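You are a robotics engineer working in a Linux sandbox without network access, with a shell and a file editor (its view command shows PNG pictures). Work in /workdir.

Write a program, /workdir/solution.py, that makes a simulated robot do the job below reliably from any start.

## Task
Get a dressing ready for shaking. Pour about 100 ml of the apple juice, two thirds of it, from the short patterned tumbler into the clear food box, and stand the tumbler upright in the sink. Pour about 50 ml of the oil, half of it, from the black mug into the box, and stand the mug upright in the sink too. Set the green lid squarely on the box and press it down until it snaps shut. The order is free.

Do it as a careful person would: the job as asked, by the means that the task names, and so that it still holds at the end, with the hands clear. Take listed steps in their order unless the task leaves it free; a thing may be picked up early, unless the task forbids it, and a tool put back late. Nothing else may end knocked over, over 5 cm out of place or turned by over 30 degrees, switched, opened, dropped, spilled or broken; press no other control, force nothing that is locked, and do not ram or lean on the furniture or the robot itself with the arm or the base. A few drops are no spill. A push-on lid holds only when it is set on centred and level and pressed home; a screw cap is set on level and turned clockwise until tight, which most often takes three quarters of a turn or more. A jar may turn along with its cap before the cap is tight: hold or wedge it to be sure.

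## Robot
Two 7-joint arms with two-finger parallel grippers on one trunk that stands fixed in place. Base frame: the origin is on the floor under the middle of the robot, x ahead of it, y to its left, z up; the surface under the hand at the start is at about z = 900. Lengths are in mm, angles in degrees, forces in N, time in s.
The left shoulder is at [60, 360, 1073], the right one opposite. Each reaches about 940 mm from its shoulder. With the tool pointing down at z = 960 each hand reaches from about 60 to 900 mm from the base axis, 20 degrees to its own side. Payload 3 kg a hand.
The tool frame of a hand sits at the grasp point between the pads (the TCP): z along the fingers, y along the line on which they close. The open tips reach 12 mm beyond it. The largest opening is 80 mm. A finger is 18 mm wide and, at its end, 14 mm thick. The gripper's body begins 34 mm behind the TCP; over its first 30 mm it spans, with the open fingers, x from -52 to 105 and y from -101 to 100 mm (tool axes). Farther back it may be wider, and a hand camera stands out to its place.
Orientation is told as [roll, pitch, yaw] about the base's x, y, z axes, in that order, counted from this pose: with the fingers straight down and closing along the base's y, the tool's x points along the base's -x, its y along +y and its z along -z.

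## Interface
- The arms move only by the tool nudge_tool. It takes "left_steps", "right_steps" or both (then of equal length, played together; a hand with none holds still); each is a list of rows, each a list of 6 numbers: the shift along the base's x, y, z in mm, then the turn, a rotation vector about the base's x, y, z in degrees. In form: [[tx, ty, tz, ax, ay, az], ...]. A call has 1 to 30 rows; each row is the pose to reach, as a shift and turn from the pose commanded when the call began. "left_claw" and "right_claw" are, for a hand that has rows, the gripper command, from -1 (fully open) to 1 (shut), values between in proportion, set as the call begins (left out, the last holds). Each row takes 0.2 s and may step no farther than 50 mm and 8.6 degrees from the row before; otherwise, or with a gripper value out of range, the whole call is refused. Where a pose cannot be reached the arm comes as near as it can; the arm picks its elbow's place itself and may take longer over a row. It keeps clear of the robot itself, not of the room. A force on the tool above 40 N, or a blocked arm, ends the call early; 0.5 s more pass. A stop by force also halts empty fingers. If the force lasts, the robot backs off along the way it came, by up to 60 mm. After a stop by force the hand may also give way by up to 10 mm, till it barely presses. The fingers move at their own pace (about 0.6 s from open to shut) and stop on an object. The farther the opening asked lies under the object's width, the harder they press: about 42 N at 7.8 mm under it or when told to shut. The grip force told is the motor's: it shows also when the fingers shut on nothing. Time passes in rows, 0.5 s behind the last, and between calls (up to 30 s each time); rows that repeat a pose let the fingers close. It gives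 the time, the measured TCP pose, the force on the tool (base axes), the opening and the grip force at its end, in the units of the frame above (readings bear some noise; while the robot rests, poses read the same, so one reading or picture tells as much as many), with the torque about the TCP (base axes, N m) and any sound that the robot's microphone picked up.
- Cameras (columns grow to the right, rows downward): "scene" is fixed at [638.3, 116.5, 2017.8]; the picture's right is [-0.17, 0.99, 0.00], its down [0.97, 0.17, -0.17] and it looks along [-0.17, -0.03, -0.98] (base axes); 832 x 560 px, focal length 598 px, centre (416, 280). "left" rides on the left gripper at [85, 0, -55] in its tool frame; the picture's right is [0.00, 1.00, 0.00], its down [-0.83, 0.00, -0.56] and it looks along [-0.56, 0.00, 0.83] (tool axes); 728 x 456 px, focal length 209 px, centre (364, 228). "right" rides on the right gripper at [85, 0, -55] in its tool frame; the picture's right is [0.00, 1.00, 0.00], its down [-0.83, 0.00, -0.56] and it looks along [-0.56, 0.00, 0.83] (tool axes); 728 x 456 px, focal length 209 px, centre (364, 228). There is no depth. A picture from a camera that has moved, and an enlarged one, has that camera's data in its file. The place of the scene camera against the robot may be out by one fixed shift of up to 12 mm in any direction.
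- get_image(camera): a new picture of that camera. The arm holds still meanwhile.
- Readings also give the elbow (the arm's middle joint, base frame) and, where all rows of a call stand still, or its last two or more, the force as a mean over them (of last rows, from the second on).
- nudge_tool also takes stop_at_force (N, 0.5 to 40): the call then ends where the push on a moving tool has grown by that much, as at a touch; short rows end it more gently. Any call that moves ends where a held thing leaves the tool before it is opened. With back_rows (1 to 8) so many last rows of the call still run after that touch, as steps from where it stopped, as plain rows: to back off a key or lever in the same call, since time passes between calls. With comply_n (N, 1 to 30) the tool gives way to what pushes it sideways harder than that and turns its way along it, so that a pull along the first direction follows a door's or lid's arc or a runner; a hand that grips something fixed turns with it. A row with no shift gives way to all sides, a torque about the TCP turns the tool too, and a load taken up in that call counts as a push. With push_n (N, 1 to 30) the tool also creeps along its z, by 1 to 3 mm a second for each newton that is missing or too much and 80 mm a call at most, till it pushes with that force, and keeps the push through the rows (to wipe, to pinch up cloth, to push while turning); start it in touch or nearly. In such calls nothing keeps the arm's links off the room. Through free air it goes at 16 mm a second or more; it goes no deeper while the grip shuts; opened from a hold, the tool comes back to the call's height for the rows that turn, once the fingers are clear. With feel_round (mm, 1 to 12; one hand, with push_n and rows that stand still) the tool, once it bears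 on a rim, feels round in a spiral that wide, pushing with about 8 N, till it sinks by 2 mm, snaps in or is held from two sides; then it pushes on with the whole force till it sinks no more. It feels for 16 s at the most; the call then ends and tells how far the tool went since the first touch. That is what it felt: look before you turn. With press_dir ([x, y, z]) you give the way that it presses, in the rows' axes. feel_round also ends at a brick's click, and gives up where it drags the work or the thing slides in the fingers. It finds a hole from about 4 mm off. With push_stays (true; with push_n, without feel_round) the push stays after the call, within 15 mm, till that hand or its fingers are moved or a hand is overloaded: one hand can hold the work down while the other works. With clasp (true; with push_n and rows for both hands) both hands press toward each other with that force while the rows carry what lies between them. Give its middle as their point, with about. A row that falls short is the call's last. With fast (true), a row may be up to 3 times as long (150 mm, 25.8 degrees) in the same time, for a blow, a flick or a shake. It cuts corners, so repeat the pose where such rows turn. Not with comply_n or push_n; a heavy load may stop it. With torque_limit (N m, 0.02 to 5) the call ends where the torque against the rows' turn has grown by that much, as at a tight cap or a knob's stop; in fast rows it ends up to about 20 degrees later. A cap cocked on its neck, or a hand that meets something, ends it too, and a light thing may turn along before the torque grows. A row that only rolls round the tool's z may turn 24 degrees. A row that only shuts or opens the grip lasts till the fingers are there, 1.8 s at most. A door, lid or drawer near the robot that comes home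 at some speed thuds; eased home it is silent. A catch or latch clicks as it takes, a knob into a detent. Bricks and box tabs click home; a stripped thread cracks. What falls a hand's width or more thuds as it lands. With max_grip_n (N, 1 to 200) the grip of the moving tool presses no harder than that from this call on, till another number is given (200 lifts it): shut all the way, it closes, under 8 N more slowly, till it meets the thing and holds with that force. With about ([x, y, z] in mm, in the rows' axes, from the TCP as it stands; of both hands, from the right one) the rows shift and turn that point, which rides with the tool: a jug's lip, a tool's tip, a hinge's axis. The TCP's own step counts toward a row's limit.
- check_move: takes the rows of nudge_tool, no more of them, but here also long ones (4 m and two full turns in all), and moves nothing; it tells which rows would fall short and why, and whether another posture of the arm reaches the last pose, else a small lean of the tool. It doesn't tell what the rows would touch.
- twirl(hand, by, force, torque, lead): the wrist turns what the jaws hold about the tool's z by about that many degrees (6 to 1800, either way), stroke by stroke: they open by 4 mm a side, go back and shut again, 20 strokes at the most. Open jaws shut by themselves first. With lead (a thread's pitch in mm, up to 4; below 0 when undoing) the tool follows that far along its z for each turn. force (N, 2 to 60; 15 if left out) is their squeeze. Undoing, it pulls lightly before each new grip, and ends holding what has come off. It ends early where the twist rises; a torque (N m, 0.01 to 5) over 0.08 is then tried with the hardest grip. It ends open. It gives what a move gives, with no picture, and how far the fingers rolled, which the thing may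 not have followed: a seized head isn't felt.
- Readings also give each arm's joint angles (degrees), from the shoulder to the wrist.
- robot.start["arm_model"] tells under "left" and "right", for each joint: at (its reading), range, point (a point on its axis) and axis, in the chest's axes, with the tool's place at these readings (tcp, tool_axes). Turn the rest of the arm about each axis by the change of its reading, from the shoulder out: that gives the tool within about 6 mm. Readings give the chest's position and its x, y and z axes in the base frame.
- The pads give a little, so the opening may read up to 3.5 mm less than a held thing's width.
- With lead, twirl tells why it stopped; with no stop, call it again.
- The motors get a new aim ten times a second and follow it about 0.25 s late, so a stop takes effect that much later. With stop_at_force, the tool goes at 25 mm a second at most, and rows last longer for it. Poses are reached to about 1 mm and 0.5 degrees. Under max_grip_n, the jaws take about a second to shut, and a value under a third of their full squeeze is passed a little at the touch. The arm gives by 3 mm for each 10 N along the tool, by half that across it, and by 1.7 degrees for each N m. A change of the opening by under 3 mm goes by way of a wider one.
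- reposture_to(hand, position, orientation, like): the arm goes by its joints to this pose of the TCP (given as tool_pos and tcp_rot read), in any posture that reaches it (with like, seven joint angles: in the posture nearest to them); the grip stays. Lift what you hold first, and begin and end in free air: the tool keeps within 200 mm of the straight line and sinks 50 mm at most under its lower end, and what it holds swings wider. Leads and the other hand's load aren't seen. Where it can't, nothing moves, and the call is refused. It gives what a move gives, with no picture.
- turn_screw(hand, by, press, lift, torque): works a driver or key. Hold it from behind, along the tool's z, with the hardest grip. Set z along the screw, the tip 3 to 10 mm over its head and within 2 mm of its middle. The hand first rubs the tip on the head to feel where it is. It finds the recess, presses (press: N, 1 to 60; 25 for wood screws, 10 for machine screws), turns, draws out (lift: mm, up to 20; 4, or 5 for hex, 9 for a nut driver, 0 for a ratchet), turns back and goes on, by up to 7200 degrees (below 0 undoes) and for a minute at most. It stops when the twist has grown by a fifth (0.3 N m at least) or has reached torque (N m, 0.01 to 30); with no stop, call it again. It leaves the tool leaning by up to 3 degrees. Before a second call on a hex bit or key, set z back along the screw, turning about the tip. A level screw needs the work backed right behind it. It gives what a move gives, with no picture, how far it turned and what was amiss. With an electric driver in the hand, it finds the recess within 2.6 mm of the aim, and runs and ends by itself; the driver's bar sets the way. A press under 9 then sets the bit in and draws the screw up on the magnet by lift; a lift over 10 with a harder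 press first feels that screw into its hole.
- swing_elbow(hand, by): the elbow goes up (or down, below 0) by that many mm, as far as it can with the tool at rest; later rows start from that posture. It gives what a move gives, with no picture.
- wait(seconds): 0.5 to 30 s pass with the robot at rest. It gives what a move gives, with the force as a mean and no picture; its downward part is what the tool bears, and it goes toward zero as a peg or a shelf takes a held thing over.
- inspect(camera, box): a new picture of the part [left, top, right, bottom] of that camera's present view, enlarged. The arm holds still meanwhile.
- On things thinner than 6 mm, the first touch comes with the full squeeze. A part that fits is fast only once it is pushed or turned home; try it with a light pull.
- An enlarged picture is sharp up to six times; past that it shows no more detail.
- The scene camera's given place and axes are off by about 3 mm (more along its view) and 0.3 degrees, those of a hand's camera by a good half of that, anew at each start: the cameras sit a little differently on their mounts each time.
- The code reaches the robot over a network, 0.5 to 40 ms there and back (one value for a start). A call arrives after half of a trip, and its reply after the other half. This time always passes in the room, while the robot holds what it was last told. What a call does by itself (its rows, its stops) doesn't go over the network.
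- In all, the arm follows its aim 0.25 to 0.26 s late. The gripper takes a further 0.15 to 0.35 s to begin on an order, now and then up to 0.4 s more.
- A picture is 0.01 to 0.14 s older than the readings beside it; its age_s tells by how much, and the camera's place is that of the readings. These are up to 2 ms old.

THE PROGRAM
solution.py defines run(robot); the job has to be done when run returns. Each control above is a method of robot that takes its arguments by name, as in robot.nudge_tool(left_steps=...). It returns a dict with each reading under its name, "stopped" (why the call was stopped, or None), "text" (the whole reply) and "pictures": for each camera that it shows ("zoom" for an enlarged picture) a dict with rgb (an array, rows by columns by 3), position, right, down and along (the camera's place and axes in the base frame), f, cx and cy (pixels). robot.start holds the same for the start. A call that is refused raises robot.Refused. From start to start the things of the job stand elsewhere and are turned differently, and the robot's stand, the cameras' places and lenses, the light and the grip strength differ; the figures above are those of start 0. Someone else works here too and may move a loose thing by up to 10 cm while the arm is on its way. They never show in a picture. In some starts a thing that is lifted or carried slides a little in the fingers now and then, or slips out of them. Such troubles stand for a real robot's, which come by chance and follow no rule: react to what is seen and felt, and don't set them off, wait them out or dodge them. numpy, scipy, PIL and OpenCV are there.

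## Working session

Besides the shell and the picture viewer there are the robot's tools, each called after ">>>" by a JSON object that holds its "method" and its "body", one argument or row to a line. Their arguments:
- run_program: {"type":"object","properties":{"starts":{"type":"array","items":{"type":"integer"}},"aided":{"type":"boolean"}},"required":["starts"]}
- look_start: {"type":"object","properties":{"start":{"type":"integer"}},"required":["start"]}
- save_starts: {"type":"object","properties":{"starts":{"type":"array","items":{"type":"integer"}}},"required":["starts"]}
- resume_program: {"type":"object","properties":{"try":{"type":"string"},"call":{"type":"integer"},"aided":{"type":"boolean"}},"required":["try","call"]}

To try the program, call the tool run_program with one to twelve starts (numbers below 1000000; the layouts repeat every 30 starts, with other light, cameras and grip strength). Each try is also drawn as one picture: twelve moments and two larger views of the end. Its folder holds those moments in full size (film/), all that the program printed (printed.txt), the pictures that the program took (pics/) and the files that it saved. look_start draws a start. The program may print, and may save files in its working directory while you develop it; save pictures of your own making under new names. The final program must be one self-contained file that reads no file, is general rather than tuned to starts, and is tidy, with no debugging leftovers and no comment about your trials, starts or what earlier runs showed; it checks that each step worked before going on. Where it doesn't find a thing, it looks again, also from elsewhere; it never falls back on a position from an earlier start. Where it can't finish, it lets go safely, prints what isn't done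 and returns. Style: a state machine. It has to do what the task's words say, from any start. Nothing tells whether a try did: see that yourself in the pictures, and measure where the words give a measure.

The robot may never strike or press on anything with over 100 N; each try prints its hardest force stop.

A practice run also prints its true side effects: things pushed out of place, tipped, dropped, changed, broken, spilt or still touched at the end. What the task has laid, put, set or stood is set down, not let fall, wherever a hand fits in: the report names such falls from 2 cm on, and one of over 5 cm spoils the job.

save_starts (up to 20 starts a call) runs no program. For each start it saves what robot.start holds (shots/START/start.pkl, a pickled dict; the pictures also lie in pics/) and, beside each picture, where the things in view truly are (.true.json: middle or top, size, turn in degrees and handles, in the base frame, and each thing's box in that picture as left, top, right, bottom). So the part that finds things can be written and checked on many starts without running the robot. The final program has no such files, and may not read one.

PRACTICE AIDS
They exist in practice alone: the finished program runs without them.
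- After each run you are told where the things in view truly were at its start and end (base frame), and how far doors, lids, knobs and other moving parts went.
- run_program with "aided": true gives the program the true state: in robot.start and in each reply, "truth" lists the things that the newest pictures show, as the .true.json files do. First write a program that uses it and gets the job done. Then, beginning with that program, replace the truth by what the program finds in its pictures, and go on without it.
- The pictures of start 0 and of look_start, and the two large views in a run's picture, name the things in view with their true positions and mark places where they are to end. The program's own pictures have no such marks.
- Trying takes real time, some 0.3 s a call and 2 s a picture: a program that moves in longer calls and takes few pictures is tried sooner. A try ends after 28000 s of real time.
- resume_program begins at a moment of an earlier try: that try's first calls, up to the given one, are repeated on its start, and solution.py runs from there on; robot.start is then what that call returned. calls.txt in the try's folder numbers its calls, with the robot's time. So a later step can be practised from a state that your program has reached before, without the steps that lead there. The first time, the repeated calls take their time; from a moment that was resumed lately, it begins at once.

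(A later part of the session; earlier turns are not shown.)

```bash
cd /workdir; cat src/b_vision.py; ls runs | tail -30; cat dev/s.sh; cat dev/mp.py
```

```text
# ------------------------------------------------------------------------------------ vision

class View:
    """A picture split into layers of lightness and tint that hardly depend on the exposure."""

    def __init__(self, picture):
        self.position = np.array(picture["position"], float)
        self.basis = np.array([picture["right"], picture["down"], picture["along"]], float)
        self.focal, self.centre = picture["f"], np.array([picture["cx"], picture["cy"]]) - 0.5
        logs = np.log(picture["rgb"].astype(np.float32) + 10)
        cast = np.median(logs - logs[..., 1:2], (0, 1))
        red, green, blue = (logs - np.clip(cast, -0.12, 0.12)).transpose(2, 0, 1)
        light = (red + green + blue) / 3
        self.layers = {"light": light - np.median(light), "green": green - np.maximum(red, blue),
                       "yellow": np.minimum(red, green) - blue, "red": red - green}

    def project(self, points):
        seen = (points - self.position) @ self.basis.T
        return self.centre + self.focal * seen[..., :2] / np.maximum(seen[..., 2:], 1.0)

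    def pixel_size(self, point):
        return max((point - self.position) @ self.basis[2], 30.0) / self.focal

    def sample(self, layer, pixels, blur):
        """The layer at the pixels (rows by columns by 2); NaN outside the picture."""
        soft = cv2.GaussianBlur(self.layers[layer], (0, 0), max(blur, 0.6))
        pixels = np.clip(pixels, -9, 9000).astype(np.float32)
        return cv2.remap(soft, pixels[..., 0], pixels[..., 1], cv2.INTER_LINEAR, borderValue=np.nan)

    def plan(self, layer, centre, line, blur):
        """The layer as seen from straight above, on a level square grid about the centre."""
        grid = centre + np.stack(np.broadcast_arrays(line[:, None], line, 0.0), -1)
        return self.sample(layer, self.project(grid), blur / self.pixel_size(centre))


@dataclass
class Mark:
    """A level curve on a thing, along which a layer is high, steps down outward, or has a ridge."""
    kind: str
    layer: str
    height: float
    curve: list
    contrast: float  # typical; below 0 for the opposite
    weight: float = 1.0
    width: float = 1.0


@dataclass
class Looks:
    marks: list
    sure: float  # the score from which on it is believed
    yaws: tuple = (0.0,)


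def tumbler_looks(poured):
    level = 55 - poured / 3.5
    return Looks([Mark("high", "yellow", level, circle(28, 12), 0.15, 0.5),
                  Mark("high", "yellow", level, circle(12, 6), 0.15, 0.5),
                  Mark("step", "yellow", level, circle(35 - poured / 40), 0.08, width=2),
                  Mark("ridge", "light", 93, circle(40, 48), 0.04, width=2)], 0.40)


LOOKS = {
    "sink": Looks([Mark("step", "light", 2, outline(200, 240, 75, 72), 0.4, width=2),
                   Mark("step", "yellow", 2, outline(200, 240, 75, 72), 0.07, 0.5, 2)], 0.26, (-4, 0, 4)),
    "drainer": Looks([Mark("step", "light", 76, outline(170, 145, 20, 64), 0.4, width=2),
                      Mark("high", "light", 76, outline(165, 140, 16), 0.7, 0.5),
                      Mark("high", "light", 76, outline(185, 160, 30), -0.7, 0.5)], 0.2, (86, 90, 94)),
    "box": Looks([Mark("step", "light", 60, outline(81, 45, 26), 0.2),
                  Mark("ridge", "light", 61, outline(78.5, 42.5, 23.5), 0.1, width=4),
                  Mark("high", "light", 61, outline(72, 36, 20, 24), 0.4, 0.4),
                  Mark("high", "light", 61, outline(98, 62, 40, 24), -0.6, 0.4)], 0.36, range(0, 180, 6)),
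    "lid": Looks([Mark("step", "green", 13, outline(87, 50, 31), 0.15, width=2),
                  Mark("high", "green", 20, outline(70, 33, 20, 24), 0.25)], 0.46, range(0, 180, 10)),
    "mug": Looks([Mark("ridge", "light", 82, circle(38.5), 0.25, width=3),
                  Mark("step", "light", 81, circle(36.5), -0.4),
                  Mark("high", "light", 82, circle(31, 16), -0.5, 0.7)], 0.40),
    "tumbler": tumbler_looks(0.0),
    "glass": Looks([Mark("ridge", "green", 129, circle(41.5, 48), 0.02, width=3),
                    Mark("ridge", "light", 129, circle(41.5, 48), 0.1, 0.5, 3)], 0.21),
    "bottle": Looks([Mark("high", "red", 204, circle(8, 8), 0.3),
                     Mark("step", "red", 203, circle(13, 16), 0.2),
                     Mark("step", "red", 182, circle(14, 16), 0.2),
                     Mark("step", "red", 147, circle(17.5, 16), -0.2),
                     Mark("step", "light", 105, circle(29, 24), -0.3)], 0.235),
}


def strength(value):
    return np.nan_to_num(value / (1 + np.abs(value)))


def score_map(view, marks, foot, centre, cells, step, yaws):
    """How well the marks fit at each turn and each spot of a square grid about the centre."""
    scores = np.zeros((len(yaws), 2 * cells + 1, 2 * cells + 1), np.float32)
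    for mark in marks:
        points, normals = mark.curve
        middle = np.r_[centre, foot + mark.height]
        span = max(mark.width, 1.3 * step, min(1.2 * view.pixel_size(middle), 3.0))
        margin = int((np.linalg.norm(points, axis=1).max() + span) / step) + 2
        line = np.arange(-cells - margin, cells + margin + 1) * step
        plan = view.plan(mark.layer, middle, line, 0.4 * span) / mark.contrast

        def at(offset):
            row, column = margin + np.rint(offset / step).astype(int)
            return plan[row:row + 2 * cells + 1, column:column + 2 * cells + 1]

        for score, yaw in zip(scores, yaws):
            rotation = turn(yaw * UP)[:2, :2].T
            for point, out in zip(points @ rotation, span * normals @ rotation):
                if mark.kind == "high":
                    value = at(point)
                elif mark.kind == "step":
                    value = at(point - out) - at(point + out)
                else:
                    value = np.maximum(at(point) - np.maximum(at(point - out), at(point + out)), 0)
                score += strength(value) * (mark.weight / len(points))
    return scores / sum(mark.weight for mark in marks)


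def locate(views, looks, centre, reach, foot=COUNTER, count=1):
    """The best places of a thing within reach of the centre, each with its score."""

    def best(centre, reach, step, yaws, count=1):
        cells = int(np.ceil(reach / step))
        scores = np.mean([score_map(view, looks.marks, foot, centre, cells, step, yaws) for view in views], 0)
        line = np.arange(-cells, cells + 1) * step
        for _ in range(count):
            k, i, j = np.unravel_index(np.argmax(scores), scores.shape)
            yield Place(centre + np.array([line[i], line[j]]), yaws[k]), float(scores[k, i, j])
            scores[:, np.hypot(line[:, None] - line[i], line - line[j]) < 45] = -1

    coarse = float(np.clip(reach / 60, 2.0, 4.0))
    spread = np.linspace(-1, 1, 5) * np.diff(looks.yaws)[0] if len(looks.yaws) > 1 else np.zeros(1)
    found = [next(best(place.xy, 2 * coarse, 1.5, place.yaw + 0.7 * spread))
             for place, score in best(centre, reach, coarse, looks.yaws, count + 5) if score > -1]
    found.sort(key=lambda pair: -pair[1])
    return [next(best(place.xy, 2.5, 0.6, place.yaw + 0.2 * spread)) for place, _ in found[:count]]


def handle_evidence(view, xy):
    """For every 1.5 degrees round the mug, how strongly a bar points away from it."""
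    line = np.arange(-125, 125, 0.7)
    plan = view.plan("light", np.r_[xy, COUNTER + 68], line, 0.7)
    beside = np.nan_to_num(plan[:, np.abs(line) > 45])
    plan = np.nan_to_num(plan - np.median(beside, 1, keepdims=True))  # without the edges of sink and counter
    radii, angles = np.arange(45, 66, 1.4), np.radians(np.arange(0, 360, 1.5))[:, None]
    columns, rows = ((np.float32(radii * wave(angles)) + 125) / 0.7 for wave in (np.sin, np.cos))
    polar = cv2.remap(plan, columns, rows, cv2.INTER_LINEAR)
    across = np.abs(np.roll(polar, 1, 0) - np.roll(polar, -1, 0))
    along = 2 * np.abs(np.gradient(polar, axis=1))
    return gaussian_filter1d(strength((across - 2 * along) / 0.4).clip(0).mean(1), 3, mode="wrap")


def sight_lid(view, xy):
    """The frame of the lid near xy, however it lies, from its green silhouette; None if it is not there."""
    near = np.r_[xy, COUNTER + 35]
    size = view.pixel_size(near)
    green = cv2.GaussianBlur(view.layers["green"], (0, 0), 1.0)
    contours, _ = cv2.findContours(np.uint8(green > 0.13), cv2.RETR_EXTERNAL, cv2.CHAIN_APPROX_SIMPLE)
    patches = [contour[:, 0] for contour in contours if cv2.contourArea(contour) * size ** 2 > 3500]
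    points, normals = outline(86.0, 49.9, 30.7, 60)
    body = [np.c_[points - inset * normals, np.full(60, z)] for inset, z in ((0, -8.5), (0.2, 6.1), (3.4, 9.3))]
    flaps = [(x, y, z) for x in (-86, 86) for y in (-24.5, 24.5) for z in (0, -18)]
    body, ways = np.vstack([*body, flaps]), circle(1, 48)[1]
    for patch in sorted(patches, key=lambda patch: distance(patch.mean(0), view.project(near))):
        farthest = patch[np.argmax(patch @ ways.T, 0)]
        whole = np.all((farthest > 2) & (farthest < 2 * view.centre - 2), 1)
        reaches = np.sum(farthest * ways, 1)

        def misses(change, guess):
            pixels = view.project((guess @ Frame(change[:3], turn(change[3:]))).points(body))
            return ((pixels @ ways.T).max(0) - reaches)[whole] * size

        if whole.sum() > 20:
            guesses = [Frame(near, turn(yaw * UP) @ turn([roll, 0, 0]))
                       for yaw in (0, 45, 90, 135) for roll in (-145, -35, 35, 145)]
            fits = [(least_squares(misses, np.zeros(6), loss="cauchy", max_nfev=60, args=(guess,)), guess)
                    for guess in guesses]
            fit, guess = min(fits, key=lambda pair: pair[0].cost)
            lid = guess @ Frame(fit.x[:3], turn(fit.x[3:]))
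            if np.median(np.abs(fit.fun)) < 1.0 and COUNTER - 10 < lid.origin[2] < COUNTER + 110:
                return lid
    return None


def fit_lid(view, guess):
    """Fits the held lid to its green outline. Returns its frame and the share of the outline that fits."""
    stiffness = np.array([0.05, 0.05, 0.05, 0.3, 0.05, 5.0])  # it may slide and tip between the pads, but not twist
    points, normals = outline(86.6, 49.8, 31, 140)
    off_tab = np.abs(points[:, 1]) > 21
    points, normals = points[off_tab], normals[off_tab]
    body = np.array([np.c_[points - inset * normals, np.full(len(points), z)]
                     for inset, z in ((0.0, -8.5), (0.2, 2.8), (4.4, 7.0))])
    index, size = np.arange(len(points)), view.pixel_size(guess.origin)

    def lid(change):
        return guess @ Frame(change[:3], turn(change[3:]))

    def misses(change):
        return np.sum((view.project(lid(change).points(body[level, index])) - edges) * out, 1)[clear] * size

    change = np.zeros(6)
    for search in (12.0, 8.0, 5.0, 3.0, 2.0):
        pixels = view.project(lid(change).points(body))
        tangent = view.project(lid(change).points(body[1] + np.cross(UP, np.c_[normals, 0 * index]))) - pixels[1]
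        out = tangent[:, ::-1] * [-1, 1] / np.maximum(np.linalg.norm(tangent, axis=1), 1e-6)[:, None]
        level = np.sum(pixels * out, -1).argmax(0)
        offsets = np.linspace(-1, 1, 49) * max(search / size, 3.0)
        lines = pixels[level, index][:, None] + offsets[:, None] * out[:, None]
        green = view.sample("green", lines, 1.0)
        edges = lines[index, np.nan_to_num(green[:, :-6] - green[:, 6:]).argmax(1) + 3]
        clear = (green[:, 0] - green[:, -1] > 0.1) & (green[:, -1] < 0.13)
        if clear.sum() < 30:
            return guess, 0.0
        scale = search / 3
        change = least_squares(lambda x: np.r_[scale * np.arctan(misses(x) / scale), stiffness * x], change).x
    return lid(change), np.sum(np.abs(misses(change)) < 1.0) / len(points)

050_start80
050_start81
050_start82
050_start83
051_start1002
051_start2015
051_start30476
051_start51239
051_start777001
051_start84
051_start85
051_start86
051_start87
051_start88
051_start89
051_start912345
052_start1002
053_start1002
054_start0
054_start12
054_start15
054_start17
054_start19
054_start2
054_start21
054_start24
054_start28
054_start4
054_start5
054_start6
#!/bin/bash
# short report of runs
for d in /workdir/runs/$1_start*; do echo "### $(basename $d)"; grep -E "${2:-POURED|LID-BOX|pressed|NOTE|moved|recover|floor}" $d/log.txt | grep -v "dish brush" | sed 's/stopped in row .. (right hand): the force on the tool changed by as much as was asked; the//' | cut -c1-${3:-170}; done
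import sys,pickle,numpy as np,cv2
out,cols,w,g=sys.argv[1],int(sys.argv[2]),int(sys.argv[3]),float(sys.argv[4])
ims=[]
for f in sys.argv[5:]:
    a=pickle.load(open(f,'rb'))['rgb'][...,::-1]; a=(255*(a/255.)**g).astype(np.uint8)
    a=cv2.resize(a,(w,w*456//728),interpolation=cv2.INTER_AREA); cv2.putText(a,f.split('start')[-1][:-4],(3,14),0,.5,(0,255,255)); ims.append(a)
while len(ims)%cols: ims.append(ims[0]*0)
cv2.imwrite(out,np.vstack([np.hstack(ims[i:i+cols]) for i in range(0,len(ims),cols)]))
```

```bash
cd /workdir; for s in 2 6; do echo "#### $s"; cut -c1-220 runs/054_start$s/log.txt | grep -v "seen.*\(sink\|mug\|tumbler\)" | head -70; ls runs/054_start$s; done
```

```text
#### 2
== survey 0.0
travel [ 330. -640. 1280.    0.    0.    0.] [268.4 272.7 300.9 316.9] [61.  52.9 52.9 58.5] 1240.0
   seen 3 drainer [ 766.9 -130.1] 89.6 score 0.33 900.0 err 
   seen 3 box [578.5 -80.6] 85.5 score 0.53 900.0 err [-3.5 -1.6 -0.5]
   seen 3 lid [ 487.1 -271.4] 89.0 score 0.63 900.0 err (array([-2.9, -0.4, -1. ]), 3)
== next_thing 8.6
== take_lid 8.6
travel [ 450.  430. 1220.    0.    0.    0.] [229.  223.5 229.4 229.5] [48.9 52.3 48.1 48.1] 1240.0
travel [ 548.2 -271.4 1089.2    0.     0.    20. ] [318.5 256.9 120.8 120.8] [58.5 49.1 49.7 64. ] 1280.0
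   seen 4 lid [ 488.9 -271.4] 90.38 score 3.4 912.91 err (array([-1.1, -0.4,  0.4]), 3)
lidplan (LidPinch(side=1, sense=1), Place(xy=array([578.5, -80.6]), yaw=np.float64(85.5))) [122.   30.   44.6  55.   55.   42.8  50.1  42.2] [22.6 15.  15.6 28.  54.4 50.5 52.1 60.2]
travel [ 445.9 -275.3  989.3   90.3   -4.    -2.7] [120.8 119.8 110.6  74.9] [64.  39.9 20.7 18. ] 1089.25
again [ 0.7  0.4 -1.9]
met True -0.2
lid touch -0.2
lid width 10.8 LidPinch(side=1, sense=1)
== lay_lid 34.3
lidplan (LidPinch(side=1, sense=1), Place(xy=array([578.5, -80.6]), yaw=np.float64(85.5))) [70.5 59.6 70.5 55.  55.  42.8 50.1 42.2] [16.9 16.3 16.9 27.9 54.4 50.5 52.1 60.2]
travel [ 648.3  -61.  1046.    85.5    0.     0. ] [35.3 29.  30.1 38.3] [16.7 23.5 49.4 52.7] 1025.0
STAGED DROP at [ 577.5 -134.9 1038.6   87.1   -1.5   -0.9]
== recover_lid 38.1
== take_lid 42.4
travel [ 612.9  -36.9 1089.2   90.     0.    20. ] [109.3 103.8  98.4  98.4] [58.6 52.6 44.7 44.7] 1100.0
travel [ 609.5  -81.7 1089.2   90.     0.    20. ] [98.4 98.4 98.4 98.4] [44.8 45.2 48.8 51.6] 1089.25
   seen 9 lid [ 609.3 -141.8] 86.83 score 12.42 976.15 err (array([-1.7,  0.2, -0.2]), 11)
lidplan (LidPinch(side=1, sense=1), Place(xy=array([578.5, -80.6]), yaw=np.float64(85.5))) [66.4  3.6 11.5 54.4 55.  42.8 50.1 42.2] [42.2 38.8 39.1 46.2 54.4 50.5 52.1 60.2]
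travel [ 550.9 -138.7 1041.8   86.8  -16.4   -0. ] [98.4 80.1 62.2 62.2] [51.6 54.1 39.9 39.9] 1089.25
again [1.6 1.  0.2]
met True 1.49
lid touch 1.49
lid width 11.1 LidPinch(side=1, sense=1)
== lay_lid 58.4
lidplan (LidPinch(side=1, sense=1), Place(xy=array([578.5, -80.6]), yaw=np.float64(85.5))) [46.3 43.4 46.3 54.4 55.  42.8 50.1 42.2] [41.  40.8 41.  46.2 54.4 50.5 52.1 60.2]
travel [ 648.3  -61.  1046.    85.5    0.     0. ] [29.2 28.4 29.8 38.3] [40.8 43.  53.1 53.1] 1025.0
STAGED DROP at [ 614.1  -92.7 1037.5   86.1   -6.7   -0. ]
== recover_lid 60.7
== take_lid 65.3
travel [ 642.6   -5.2 1089.2   90.     0.    20. ] [108.6 103.5  98.4  98.4] [51.4 42.8 31.1 31.1] 1100.0
travel [ 627.8  -43.7 1089.2   90.     0.    20. ] [98.4 98.4 98.4 98.4] [31.1 32.  38.1 42.6] 1089.25
   seen 14 lid [ 630.5 -104.3] 95.8 score 17.16 979.63 err (array([-0.5,  0.7, -0.2]), 16)
lidplan (LidPinch(side=1, sense=1), Place(xy=array([578.5, -80.6]), yaw=np.float64(85.5))) [64.5  1.9  9.8 53.9 55.  42.8 50.1 42.2] [45.1 42.1 42.4 48.8 54.4 50.5 52.1 60.2]
travel [ 713.   -99.1 1039.3  179.9    0.     0. ] [98.4 73.3 48.3 48.3] [42.6 44.8 43.6 43.6] 1089.25
   moved food box [582. -79. 930.] -> [567. -76. 930.] 86.0 tilt 0
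   moved dish drainer [ 798. -127.  950.] -> [ 777. -124.  950.] -89.0 tilt 0
   LID-BOX 15 a 27.6 v 21.0 z 976.0 dyaw 11.0 tilt 23 lidyaw -83.0
   LID-BOX 16 a 27.6 v 21.0 z 976.0 dyaw 11.0 tilt 23 lidyaw -83.0
== recover_lid 79.9
== take_lid 85.0
travel [ 499.4 -104.1 1089.2  180.     0.    20. ] [109.  106.8 116.4 118.8] [53.  53.6 36.1 36.1] 1100.0
   LID-BOX 17 a 27.6 v 21.0 z 976.0 dyaw 11.0 tilt 23 lidyaw -83.0
   seen 17 lid [ 585.1 -104.5] 96.66 score 23.42 973.5 err (array([-0.9,  0.5, -0.3]), 23)
lidplan (LidPinch(side=1, sense=1), Place(xy=array([578.5, -80.6]), yaw=np.float64(85.5))) [65.4 -0.6  5.9 54.5 55.  42.8 50.1 42.2] [36.8 38.8 38.9 45.4 54.4 50.5 52.1 60.1]
travel [ 624.7 -205.2 1040.6  148.9    0.     0. ] [118.8  89.7  49.6  49.6] [36.1 37.4 48.9 61. ] 1089.25
   moved food box [567. -76. 930.] -> [541. -23. 930.] 67.0 tilt 0
   LID-BOX 18 a 28.2 v 20.6 z 974.0 dyaw 11.0 tilt 18 lidyaw -102.0
   LID-BOX 19 a 28.2 v 20.6 z 974.0 dyaw 11.0 tilt 18 lidyaw -102.0
== recover_lid 97.6
== take_lid 102.8
travel [ 472.3  -37.8 1089.2  150.     0.    20. ] [124.9 121.3 121.2 126.8] [54.3 48.4 46.8 46.8] 1100.0
   seen 20 lid [554.7 -61.6] 77.38 score 14.88 964.09 err (array([-0.3, -0.6, -0.6]), 15)
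lidplan (LidPinch(side=1, sense=1), Place(xy=array([578.5, -80.6]), yaw=np.float64(85.5))) [69.2 12.5 19.6 54.  55.  42.8 50.1 42.2] [50.5 49.9 50.3 53.7 54.4 50.5 52.1 60.2]
travel [ 527.1  -67.9 1047.3   78.     8.3   -8.4] [126.8  94.4  70.5  70.5] [46.8 48.7 54.6 54.6] 1089.25
again [0.6 0.9 2.4]
met True 0.51
lid touch 0.51
lid width 11.0 LidPinch(side=1, sense=1)
== lay_lid 118.9
lidplan (LidPinch(side=1, sense=1), Place(xy=array([578.5, -80.6]), yaw=np.float64(85.5))) [55.3 53.3 55.3 54.  55.  42.8 50.1 42.2] [52.9 52.8 52.9 53.6 54.4 50.5 52.1 60.2]
travel [ 648.3  -61.  1046.    85.5    0.     0. ] [22.4 42.5 47.7 38.3] [53.1 57.  52.2 52.4] 1065.0
   moved food box [541. -23. 930.] -> [543. -22. 930.] 67.0 tilt 0
01_survey.pkl
02_survey.pkl
03_survey.pkl
04_take_lid.pkl
05_take_lid.pkl
06_lay_lid.pkl
07_lay_lid.pkl
08_take_lid.pkl
09_take_lid.pkl
10_take_lid.pkl
11_lay_lid.pkl
12_lay_lid.pkl
13_take_lid.pkl
14_take_lid.pkl
15_take_lid.pkl
16_take_lid.pkl
17_take_lid.pkl
18_take_lid.pkl
19_take_lid.pkl
20_take_lid.pkl
21_take_lid.pkl
22_lay_lid.pkl
23_lay_lid.pkl
24_lay_lid.pkl
25_lay_lid.pkl
26_lay_lid.pkl
27_seat_lid.pkl
28_press_lid.pkl
calls.txt
film
film.png
log.txt
pics
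printed.txt
solution.py
#### 6
== survey 0.0
travel [ 330. -640. 1280.    0.    0.    0.] [246.7 248.5 263.9 277.5] [61.1 52.7 52.7 58. ] 1240.0
   seen 3 drainer [ 749.2 -228. ] 90.4 score 0.33 900.0 err 
   seen 3 box [ 479.1 -152.1] 88.8 score 0.58 900.0 err [-0.9 -2.1 -1.2]
   seen 3 lid [ 487.1 -369.9] 89.0 score 0.63 900.0 err (array([-2.9,  1.1, -1. ]), 3)
== next_thing 8.8
== take_lid 8.8
travel [ 450.  430. 1220.    0.    0.    0.] [192.4 193.1 235.3 240.1] [49.  52.4 48.2 48.2] 1240.0
travel [ 548.2 -369.9 1089.2    0.     0.    20. ] [275.7 246.9 112.6 112.6] [58.  51.1 51.6 62.6] 1280.0
   seen 4 lid [ 489.8 -371.4] 90.21 score 3.58 913.57 err (array([-0.2, -0.4,  0.2]), 3)
lidplan (LidPinch(side=1, sense=1), Place(xy=array([ 479.1, -152.1]), yaw=np.float64(88.8))) [112.9  30.   44.6  64.1  72.   88.8  93.9  70. ] [21.7 13.9 14.5 23.9 31.4 26.9 28.2 33.8]
travel [ 446.9 -375.1  989.3   90.1   -4.    -2.7] [112.6 109.3 110.6  74.9] [62.6 37.4 19.9 17.1] 1089.25
again [-0.1  1.1 -1.9]
met True -0.19
lid touch -0.19
lid width 10.9 LidPinch(side=1, sense=1)
== lay_lid 33.8
lidplan (LidPinch(side=1, sense=1), Place(xy=array([ 479.1, -152.1]), yaw=np.float64(88.8))) [70.5 59.7 70.5 64.1 72.  88.8 93.9 70. ] [15.9 15.3 15.9 24.  31.4 26.9 28.2 33.8]
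travel [ 547.6 -128.5 1046.    88.8    0.     0. ] [35.  35.9 33.1 38.3] [15.8 21.1 34.6 51.8] 1025.0
STAGED DROP at [ 518.7 -198.7 1039.9   89.2   -1.2   -0.8]
== recover_lid 37.6
== take_lid 42.0
travel [ 538.   -90.9 1089.2   90.     0.    20. ] [117.5 112.4 107.4 107.4] [52.8 53.5 60.  64.1] 1100.0
travel [ 523.8 -136.4 1089.2   90.     0.    20. ] [107.4 107.7 110.7 113.6] [64.1 62.7 58.7 58.7] 1089.25
   seen 9 lid [ 542.1 -232.7] 89.4 score 33.46 945.1 err (array([-0.9, -0.7, -0.6]), 33)
lidplan (LidPinch(side=1, sense=1), Place(xy=array([ 479.1, -152.1]), yaw=np.float64(88.8))) [61.3 -6.2  2.3 64.1 72.  88.8 93.9 70. ] [52.9 49.9 50.4 51.  31.4 26.9 28.2 33.8]
== recover_lid 45.4
== take_lid 50.7
travel [ 542.  -171.6 1089.2   90.     0.    20. ] [154.5 130.3 106.1 106.1] [63.6 60.6 58.1 58.1] 1134.25
   seen 12 lid [ 541.9 -232.3] 89.27 score 32.45 944.63 err (array([-1.1, -0.3, -0.7]), 33)
lidplan (LidPinch(side=1, sense=1), Place(xy=array([ 479.1, -152.1]), yaw=np.float64(88.8))) [62.7 -5.5  3.  64.1 72.  88.8 93.9 70. ] [53.  49.1 49.5 50.8 31.4 26.9 28.2 33.8]
== recover_lid 52.6
== take_lid 58.1
travel [ 541.9 -171.3 1089.2   90.     0.    20. ] [148.9 127.3 106.1 106.1] [62.9 60.4 58.1 58.1] 1134.25
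   seen 15 lid [ 541.8 -232.1] 89.29 score 32.54 944.71 err (array([-1.2, -0.1, -0.7]), 33)
lidplan (LidPinch(side=1, sense=1), Place(xy=array([ 479.1, -152.1]), yaw=np.float64(88.8))) [62.6 -5.5  3.  64.1 72.  88.8 93.9 70. ] [53.1 49.2 49.6 50.8 31.4 26.9 28.2 33.8]
== recover_lid 59.4
== take_lid 65.1
travel [ 541.8 -171.1 1089.2   90.     0.    20. ] [149.  127.4 106.2 106.2] [62.9 60.4 58.1 58.1] 1134.25
   seen 18 lid [ 542.1 -232.1] 89.29 score 32.57 944.81 err (array([-0.9, -0.1, -0.7]), 33)
lidplan (LidPinch(side=1, sense=1), Place(xy=array([ 479.1, -152.1]), yaw=np.float64(88.8))) [62.5 -5.5  3.  64.1 72.  88.8 93.9 70. ] [53.1 49.2 49.7 50.8 31.4 26.9 28.2 33.8]
== recover_lid 66.3
== take_lid 72.1
travel [ 542.1 -171.1 1089.2   90.     0.    20. ] [149.  127.4 106.1 106.1] [62.9 60.4 58.1 58.1] 1134.25
   seen 21 lid [ 542.1 -231.8] 89.29 score 32.51 944.65 err (array([-0.9,  0.2, -0.7]), 33)
lidplan (LidPinch(side=1, sense=1), Place(xy=array([ 479.1, -152.1]), yaw=np.float64(88.8))) [62.5 -5.6  2.9 64.1 72.  88.8 93.9 70. ] [53.2 49.3 49.7 50.9 31.4 26.9 28.2 33.8]
== recover_lid 73.8
== take_lid 79.5
travel [ 542.1 -170.7 1089.2   90.     0.    20. ] [148.9 127.3 106.  106. ] [63.  60.5 58.2 58.2] 1134.25
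   seen 24 lid [ 541.9 -232.3] 89.29 score 32.52 944.64 err (array([-1.1, -0.3, -0.7]), 33)
lidplan (LidPinch(side=1, sense=1), Place(xy=array([ 479.1, -152.1]), yaw=np.float64(88.8))) [62.6 -5.6  3.  64.1 72.  88.8 93.9 70. ] [53.1 49.1 49.6 50.8 31.4 26.9 28.2 33.8]
== recover_lid 81.5
== take_lid 87.0
travel [ 541.9 -171.2 1089.2   90.     0.    20. ] [148.9 127.3 106.1 106.1] [63.  60.4 58.1 58.1] 1134.25
   seen 27 lid [ 542.1 -232.1] 89.29 score 32.53 944.65 err (array([-0.9, -0.1, -0.7]), 33)
lidplan (LidPinch(side=1, sense=1), Place(xy=array([ 479.1, -152.1]), yaw=np.float64(88.8))) [62.6 -5.6  2.9 64.1 72.  88.8 93.9 70. ] [53.1 49.2 49.6 50.8 31.4 26.9 28.2 33.8]
== recover_lid 88.8
== take_lid 94.3
travel [ 542.1 -171.  1089.2   90.     0.    20. ] [148.9 127.3 106.1 106.1] [63.  60.4 58.1 58.1] 1134.25
   seen 30 lid [ 542.1 -232.1] 89.32 score 32.51 944.86 err (array([-0.9, -0.1, -0.7]), 33)
lidplan (LidPinch(side=1, sense=1), Place(xy=array([ 479.1, -152.1]), yaw=np.float64(88.8))) [62.7 -5.3  3.2 64.1 72.  88.8 93.9 70. ] [53.1 49.1 49.6 50.8 31.4 26.9 28.2 33.8]
== recover_lid 96.1
== finish 101.4
travel [ 330. -640. 1280.    0.    0.    0.] [148.9 161.6 280.7 280.7] [63.  48.4 48.3 58. ] 1134.25
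01_survey.pkl
02_survey.pkl
03_survey.pkl
04_take_lid.pkl
05_take_lid.pkl
06_lay_lid.pkl
07_lay_lid.pkl
08_take_lid.pkl
09_take_lid.pkl
10_take_lid.pkl
11_take_lid.pkl
12_take_lid.pkl
13_take_lid.pkl
14_take_lid.pkl
15_take_lid.pkl
16_take_lid.pkl
17_take_lid.pkl
18_take_lid.pkl
19_take_lid.pkl
20_take_lid.pkl
21_take_lid.pkl
22_take_lid.pkl
23_take_lid.pkl
24_take_lid.pkl
25_take_lid.pkl
26_take_lid.pkl
27_take_lid.pkl
28_take_lid.pkl
29_take_lid.pkl
30_take_lid.pkl
31_take_lid.pkl
32_take_lid.pkl
calls.txt
film
film.png
log.txt
pics
printed.txt
solution.py
```

```bash
cd /workdir; for d in runs/04[5-9]_* runs/05[0-4]_*; do if [ -f $d/log.txt ] && grep -q recover_lid $d/log.txt; then echo "## $d $(grep -E 'seen 3 (box|drainer)' $d/log.txt | sed 's/.*seen 3 //; s/score.*//' | tr '\n' ' ')"; awk '/recover_lid/{f=1} f&&/seen [0-9]+ lid/&&/score [0-9.]+ 9[0-9][0-9]\.[0-9]+ /{print substr($0,1,75)} /== lay_lid/{f=0}' $d/log.txt | uniq | head -4; fi; done; grep -l "slipped\|left the\|leaves" runs/05[01]_*/printed.txt | head -20; cat runs/051_start1002/printed.txt
```

```text
## runs/045_start33 
   seen 5 lid [ 507.2 -242.2] 42.02 score 2.33 908.56 err (array([ 1.2, -0.
   seen 10 lid [340.1 -52.7] 49.24 score 176.87 903.14 err (array([2.1, 2.3
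## runs/046_start12 drainer [ 728.  -127.9] 90.0  box [441.9 -92.6] 31.5  
   seen 27 lid [ 426.1 -261.2] 110.28 score 3.55 910.42 err (array([0.1, 0.
   seen 32 lid [ 410.5 -184.8] -177.99 score 38.78 932.18 err (array([-0.5,
## runs/046_start2 drainer [ 768.1 -129.5] 90.0  box [578.5 -80.6] 85.5  
## runs/046_start22 drainer [ 707.1 -128. ] 89.6  box [448.  -87.1] 154.5  
## runs/046_start5 drainer [ 767.5 -123.6] 89.2  box [504.9 -75.1] 30.6  
   seen 27 lid [554.9  82.6] 160.0 score 0.03 900.0 err (array([315.9, 141.
   seen 27 lid [591.2  29.9] 92.5 score 0.02 900.0 err (array([352.2,  88.9
   seen 28 lid [ 599.5 -233.1] 89.0 score 0.04 900.0 err (array([ 360.5, -1
   seen 28 lid [ 561.4 -257.8] 159.0 score 0.02 900.0 err (array([ 322.4, -
## runs/047_start2 drainer [ 768.1 -129.5] 90.0  box [578.5 -80.6] 86.1  
## runs/047_start24 drainer [ 729.2 -176. ] 90.6  box [ 433.5 -134.1] 93.9  
## runs/047_start4 drainer [ 694.1 -124. ] 89.6  box [287.1 -76.6] 80.1  
   seen 10 lid [ 360.4 -256.4] -74.98 score 3.96 911.95 err (array([-0.6, -
   seen 17 lid [384.5 -93. ] 79.6 score 3.31 911.02 err (array([-0.5, -0. ,
   seen 37 lid [454.1 -59.7] 92.52 score 3.88 911.32 err (array([0.1, 0.3, 
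   seen 42 lid [416.8 -30.3] 53.1 score 3.19 911.03 err (array([-1.2,  0.7,
## runs/047_start5 drainer [ 767.5 -123.6] 89.2  box [504.9 -75.1] 30.6  
## runs/047_start9 drainer [ 696.5 -229.1] 89.6  box [ 381.9 -152.4] 89.4  
## runs/048_start14 drainer [ 694.4 -172. ] 89.6  box [ 328. -176.] -0.6  
## runs/048_start2 drainer [ 766.3 -130.7] 89.2  box [578.4 -80.9] 85.5  
   seen 12 lid [ 492.9 -269.1] 89.38 score 3.51 913.51 err (array([-1.1, -0
## runs/048_start4 drainer [ 694.1 -125.2] 89.2  box [287.1 -76. ] 79.5  
   seen 12 lid [ 389.4 -270. ] 90.03 score 3.49 911.7 err (array([-1.6,  1.
## runs/052_start1002 
   seen 6 lid [ 529.8 -141. ] 47.04 score 9.34 914.11 err (array([ 0.8, -0.
   seen 9 lid [ 529.7 -141.1] 47.15 score 9.21 914.28 err (array([ 0.7, -0.
   seen 12 lid [ 529.9 -141.2] 46.98 score 9.64 914.25 err (array([ 0.9, -0
   seen 15 lid [ 529.5 -141.3] 47.06 score 9.69 913.98 err (array([ 0.5, -0
## runs/053_start1002 
   seen 6 lid [ 530.6 -144.9] 49.49 score 8.53 914.41 err (array([1.6, 0.1,
   seen 9 lid [ 467.5 -245.2] 48.99 score 3.99 915.28 err (array([ 0.5,  1.
## runs/054_start0 drainer [ 766.6 -174.4] 89.0  box [ 475.4 -133.9] 18.6  
   seen 9 lid [ 516.4 -320.3] -91.1 score 4.11 916.62 err (array([ 1.4, -0.
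   seen 15 lid [472.3 -59.8] 9.71 score 42.44 939.72 err (array([-0.7,  2.2
   seen 20 lid [501.1 -62.9] 5.29 score 42.56 940.0 err (array([-1.9,  0.1,
   seen 24 lid [500.2 -42.3] 9.12 score 3.4 915.63 err (array([-1.8,  0.7, 
## runs/054_start12 drainer [ 728. -127.] 90.6  box [441.9 -92.6] 32.1  
   seen 9 lid [ 526.3 -192.3] 52.45 score 1.47 908.56 err (array([1.3, 1.7,
   seen 13 lid [ 453.5 -271.7] 58.4 score 2.84 908.74 err (array([1.5, 1.3,
   seen 17 lid [ 456.3 -260.9] 66.21 score 2.81 909.23 err (array([1.3, 2.1
   seen 23 lid [454.5 -91.8] 35.67 score 8.35 960.79 err (array([1.5, 1.2, 
## runs/054_start15 drainer [ 743.6 -174.1] 90.6  box [ 483.1 -133.9] 94.8  
   seen 9 lid [ 376.1 -150.8] 98.98 score 3.95 913.19 err (array([ 0.1,  2.
## runs/054_start2 drainer [ 766.9 -130.1] 89.6  box [578.5 -80.6] 85.5  
   seen 9 lid [ 609.3 -141.8] 86.83 score 12.42 976.15 err (array([-1.7,  0
   seen 14 lid [ 630.5 -104.3] 95.8 score 17.16 979.63 err (array([-0.5,  0
   seen 17 lid [ 585.1 -104.5] 96.66 score 23.42 973.5 err (array([-0.9,  0
   seen 20 lid [554.7 -61.6] 77.38 score 14.88 964.09 err (array([-0.3, -0.
## runs/054_start21 drainer [ 767.2 -128.5] 89.2  box [529.5 -88. ] 34.8  
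   seen 8 lid [ 498.4 -129.6] 142.24 score 7.53 959.47 err (array([-0.6, -0
   seen 13 lid [ 544.8 -172.3] 19.32 score 39.41 934.73 err (array([ 0.8, -
## runs/054_start24 drainer [ 729.2 -175.3] 90.6  box [ 433.5 -134.1] 93.9  
   seen 9 lid [ 462.8 -326.7] 90.52 score 4.16 918.04 err (array([ 0.8, -2.
## runs/054_start28 drainer [ 806.2 -177.1] 88.6  box [ 570.1 -141.3] 11.1  
   seen 10 lid [547.2 -68.7] 16.44 score 43.05 939.96 err (array([-0.8,  1.
   seen 14 lid [581.4 -89.2] -172.29 score 89.3 949.53 err (array([-0.6,  0
   seen 17 lid [580.   -6.9] 0.81 score 3.92 916.01 err (array([ 0. ,  0.1,
## runs/054_start4 drainer [ 693.5 -124. ] 89.6  box [287.1 -76. ] 79.5  
   seen 9 lid [ 397.9 -261.9] 89.7 score 2.66 911.82 err (array([-1.1,  0.1
## runs/054_start5 drainer [ 769.6 -123.6] 90.4  box [504.6 -75.4] 30.6  
   seen 9 lid [502.4   5.6] 19.87 score 42.48 937.4 err (array([ 0.4, -0.4,
   seen 13 lid [504.7   6.2] 19.55 score 39.64 936.36 err (array([ 0.7, -0.
## runs/054_start6 drainer [ 749.2 -228. ] 90.4  box [ 479.1 -152.1] 88.8  
   seen 9 lid [ 542.1 -232.7] 89.4 score 33.46 945.1 err (array([-0.9, -0.7
   seen 12 lid [ 541.9 -232.3] 89.27 score 32.45 944.63 err (array([-1.1, -
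   seen 15 lid [ 541.8 -232.1] 89.29 score 32.54 944.71 err (array([-1.2, -
   seen 18 lid [ 542.1 -232.1] 89.29 score 32.57 944.81 err (array([-0.9, -
runs/050_start72/printed.txt
runs/051_start1002/printed.txt
runs/051_start2015/printed.txt
runs/051_start30476/printed.txt
runs/051_start51239/printed.txt
runs/051_start87/printed.txt
Poured 107 ml of juice.
Poured 47 ml of oil.
lay_lid: the right hand stopped on its way: stopped in row 11 (right hand): the held thing left the tool; the commanded pose is now the measured one
lay_lid: the right hand stopped on its way: stopped in row 10 (right hand): the held thing left the tool; the commanded pose is now the measured one
take_lid: the fingers did not meet the lid where they should
take_lid: the fingers did not meet the lid where they should
take_lid: the fingers did not meet the lid where they should
take_lid: the right hand stopped on its way: stopped in row 5 (right hand): the force on the tool passed its limit at 40 N (the readings are from after the stop); the commanded pose is now the measured one
All done.
```

```bash
cd /workdir; ls dev; cat runs/053_start1002/log.txt | cut -c1-200 | head -50; sed -n 300,328p src/c_plan.py
```

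```text
base.py
data.py
ends.py
kin.py
lid2.py
m.png
m2.png
mont.py
moves.py
mp.py
plan_test.py
s.sh
slides.py
t.py
t2.py
t3.py
table.py
vis.py
== take_lid 410.2
travel [ 517.   -65.9 1089.2   90.     0.    20. ] [125.7 120.5 115.4 115.4] [38.9 40.5 53.7 62.6] 1100.2
   seen 1 lid [ 517.3 -127. ] 48.86 score 40.61 939.05 err (array([ 1.3,  1. , -0.1]), 41)
lidplan (LidPinch(side=-1, sense=-1), Place(xy=array([441., -91.]), yaw=212.0)) [ 47.1   2.7   6.5  55.4 112.1  89.2  96.6  70. ] [57.2 53.8 54.1 42.6 37.8 33.6 23.8 17.6]
travel [ 530.3 -138.3 1025.3   48.9   36.6    0. ] [115.4  98.8  60.4  20.7] [62.8 58.  58.  60.9] 1089.25
again [ 0.7 -1.9 -0.7]
met True 31.51
travel [ 462.3  -79.  1028.   -41.1    0.     0. ] [25.7 64.8 86.  54. ] [60.3 40.5 39.  40.9] 1065.0
== recover_lid 432.0
== take_lid 437.2
travel [ 622.9 -203.5 1089.2  -30.    -0.    20. ] [122.5 104.5  98.4  98.4] [52.2 53.9 53.4 53.4] 1100.0
travel [ 582.1 -175.4 1089.2  -30.    -0.    20. ] [98.4 98.4 98.4 98.9] [52.6 53.1 56.4 59.1] 1089.25
   seen 6 lid [ 530.6 -144.9] 49.49 score 8.53 914.41 err (array([1.6, 0.1, 0.5]), 3)
lidplan (LidPinch(side=-1, sense=-1), Place(xy=array([441., -91.]), yaw=212.0)) [ 72.4 -22.1 -22.1  98.  112.1  89.2  96.6  70. ] [50.3 43.6 44.1 42.6 37.8 33.5 23.8 17.7]
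slideplan [-55.  -95.3   0. ] [ 501.3 -179.1  929.   135.     0.     0. ] [73.3 15.  21.1] [38.  32.9 18.1]
travel [ 501.3 -179.1  999.   135.     0.     0. ] [98.9 78.1 73.3 56.6] [59.2 55.1 38.1 36.2] 1089.25
slide touch [ 499.9 -180.8  933.7  135.     0.2    0. ]
slide end [ 444.9 -276.1  932.7  135.     0.2    0. ]
== recover_lid 458.9
== take_lid 464.7
travel [ 414.4 -223.2 1089.2  120.     0.    20. ] [165.3 144.9 127.3 127.3] [31.4 27.1 26.1 26.2] 1100.0
   seen 9 lid [ 467.5 -245.2] 48.99 score 3.99 915.28 err (array([ 0.5,  1.8, -0. ]), 3)
lidplan (LidPinch(side=1, sense=-1), Place(xy=array([441., -91.]), yaw=212.0)) [ 97.3  30.   34.9 105.1 134.6  89.2  96.6  70. ] [28.9 31.  31.6 36.9 36.9 32.6 22.6 16.3]
travel [ 502.3 -270.7  989.3   48.9    4.     2.7] [127.3 118.5  84.5  57.5] [26.2 27.5 35.1 34.4] 1089.25
again [ 0.5 -1.1  1.2]
met True -0.18
lid touch -0.18
lid width 10.9 LidPinch(side=1, sense=-1)
== lay_lid 481.1
lidplan (LidPinch(side=1, sense=-1), Place(xy=array([441., -91.]), yaw=212.0)) [ 46.3  40.4  46.3 105.1 134.6  89.2  96.6  70. ] [32.7 32.1 32.7 36.9 36.9 32.6 22.6 16.3]
travel [ 426.2  -20.1 1046.    32.     0.     0. ] [34.  39.2 44.9 60.3] [32.6 35.6 37.1 44. ] 1025.0
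   seen 11 box [442.5 -86.8] 30.6 score 0.51 900.0 err [ 0.5  0.2 -0.4]
   seen 11 lid [404.1  17.2] -147.84 score 0.66 1.49 err (array([1.1, 1.2, 0.2]), 1)
lid set 1.21
   LID-BOX 12 a -6.7 v -5.3 z 968.0 dyaw -1.0 tilt 9 lidyaw 30.0
== seat_lid 493.8
pushed 0.0 False
   moved food box [442. -87. 930.] -> [443. -83. 930.] -150.0 tilt 0
   LID-BOX 13 a 0.0 v 0.0 z 961.0 dyaw 0.0 tilt 0 lidyaw 30.0
== press_lid 504.4
  NOTE t 511.6 ['heard: snap'] stopped in row 22 (right hand): the force on the tool changed by as much as was asked; the [443.  -87.2 976.5]
pressed 14 976.5 True
   LID-BOX 14 a 0.0 v 0.0 z 959.0 dyaw 0.0 tilt 0 lidyaw 30.0
== finish 513.1
travel [ 330. -640. 1280.    0.    0.    0.] [ 47.4  66.9 255.4 263.7] [36.5 27.  30.7 57.9] 1025.0
    clearance[:, 3:] += 15  # the cup is meant to come near the box
    scores = merit(clearance[:, 1:], ease, 35.0) - length_of(paths) / 4000
    scores -= [pour_cost(pour, failed) for pour in cases]
    k = np.argmax(scores)
    log("pour", cases[k].toward, cases[k].lip_aside, scores[k], clearance[k], ease[k], paths[k, 2])  # DEV
    if not passable(clearance[k], ease[k]):
        raise Trouble("no way to tip the cup over the box")
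    return cases[k], paths[k, 1:5]


def plan_set_down(arm, room, hold):
    """A spot in the front of the sink, off the drain and with room for the hand, and the route there."""
    sink = room.places["sink"]
    spots, paths = [], []
    for along, across in ((-65, 85), (-75, 65), (-50, 105)):
        spot = sink.point(along, across * hold.cup.sink_side)[:2]
        for spin in range(0, 360, 20):
            end = hold.standing(arm, spot, SINK_FLOOR, spin)
            above = at_height(end, COUNTER + hold.cup.height + 40)
            for route in routes(arm.pose, above, lift=25):
                spots.append(Place(spot, hold.handle + spin))
                paths.append([*route, end])
    paths = np.array(paths)
    clearance, ease, _ = rate_paths(arm, room, paths, hold.spheres(), [hold.cup.name])
    scores = merit(clearance[:, 1:], ease, 35.0) - length_of(paths) / 4000
    k = np.argmax(scores)
    log("set", spots[k], scores[k], clearance[k], ease[k], paths[k, 2], paths[k, -1])  # DEV
    if not passable(clearance[k], ease[k]):
        raise Trouble("no way into the sink")
```

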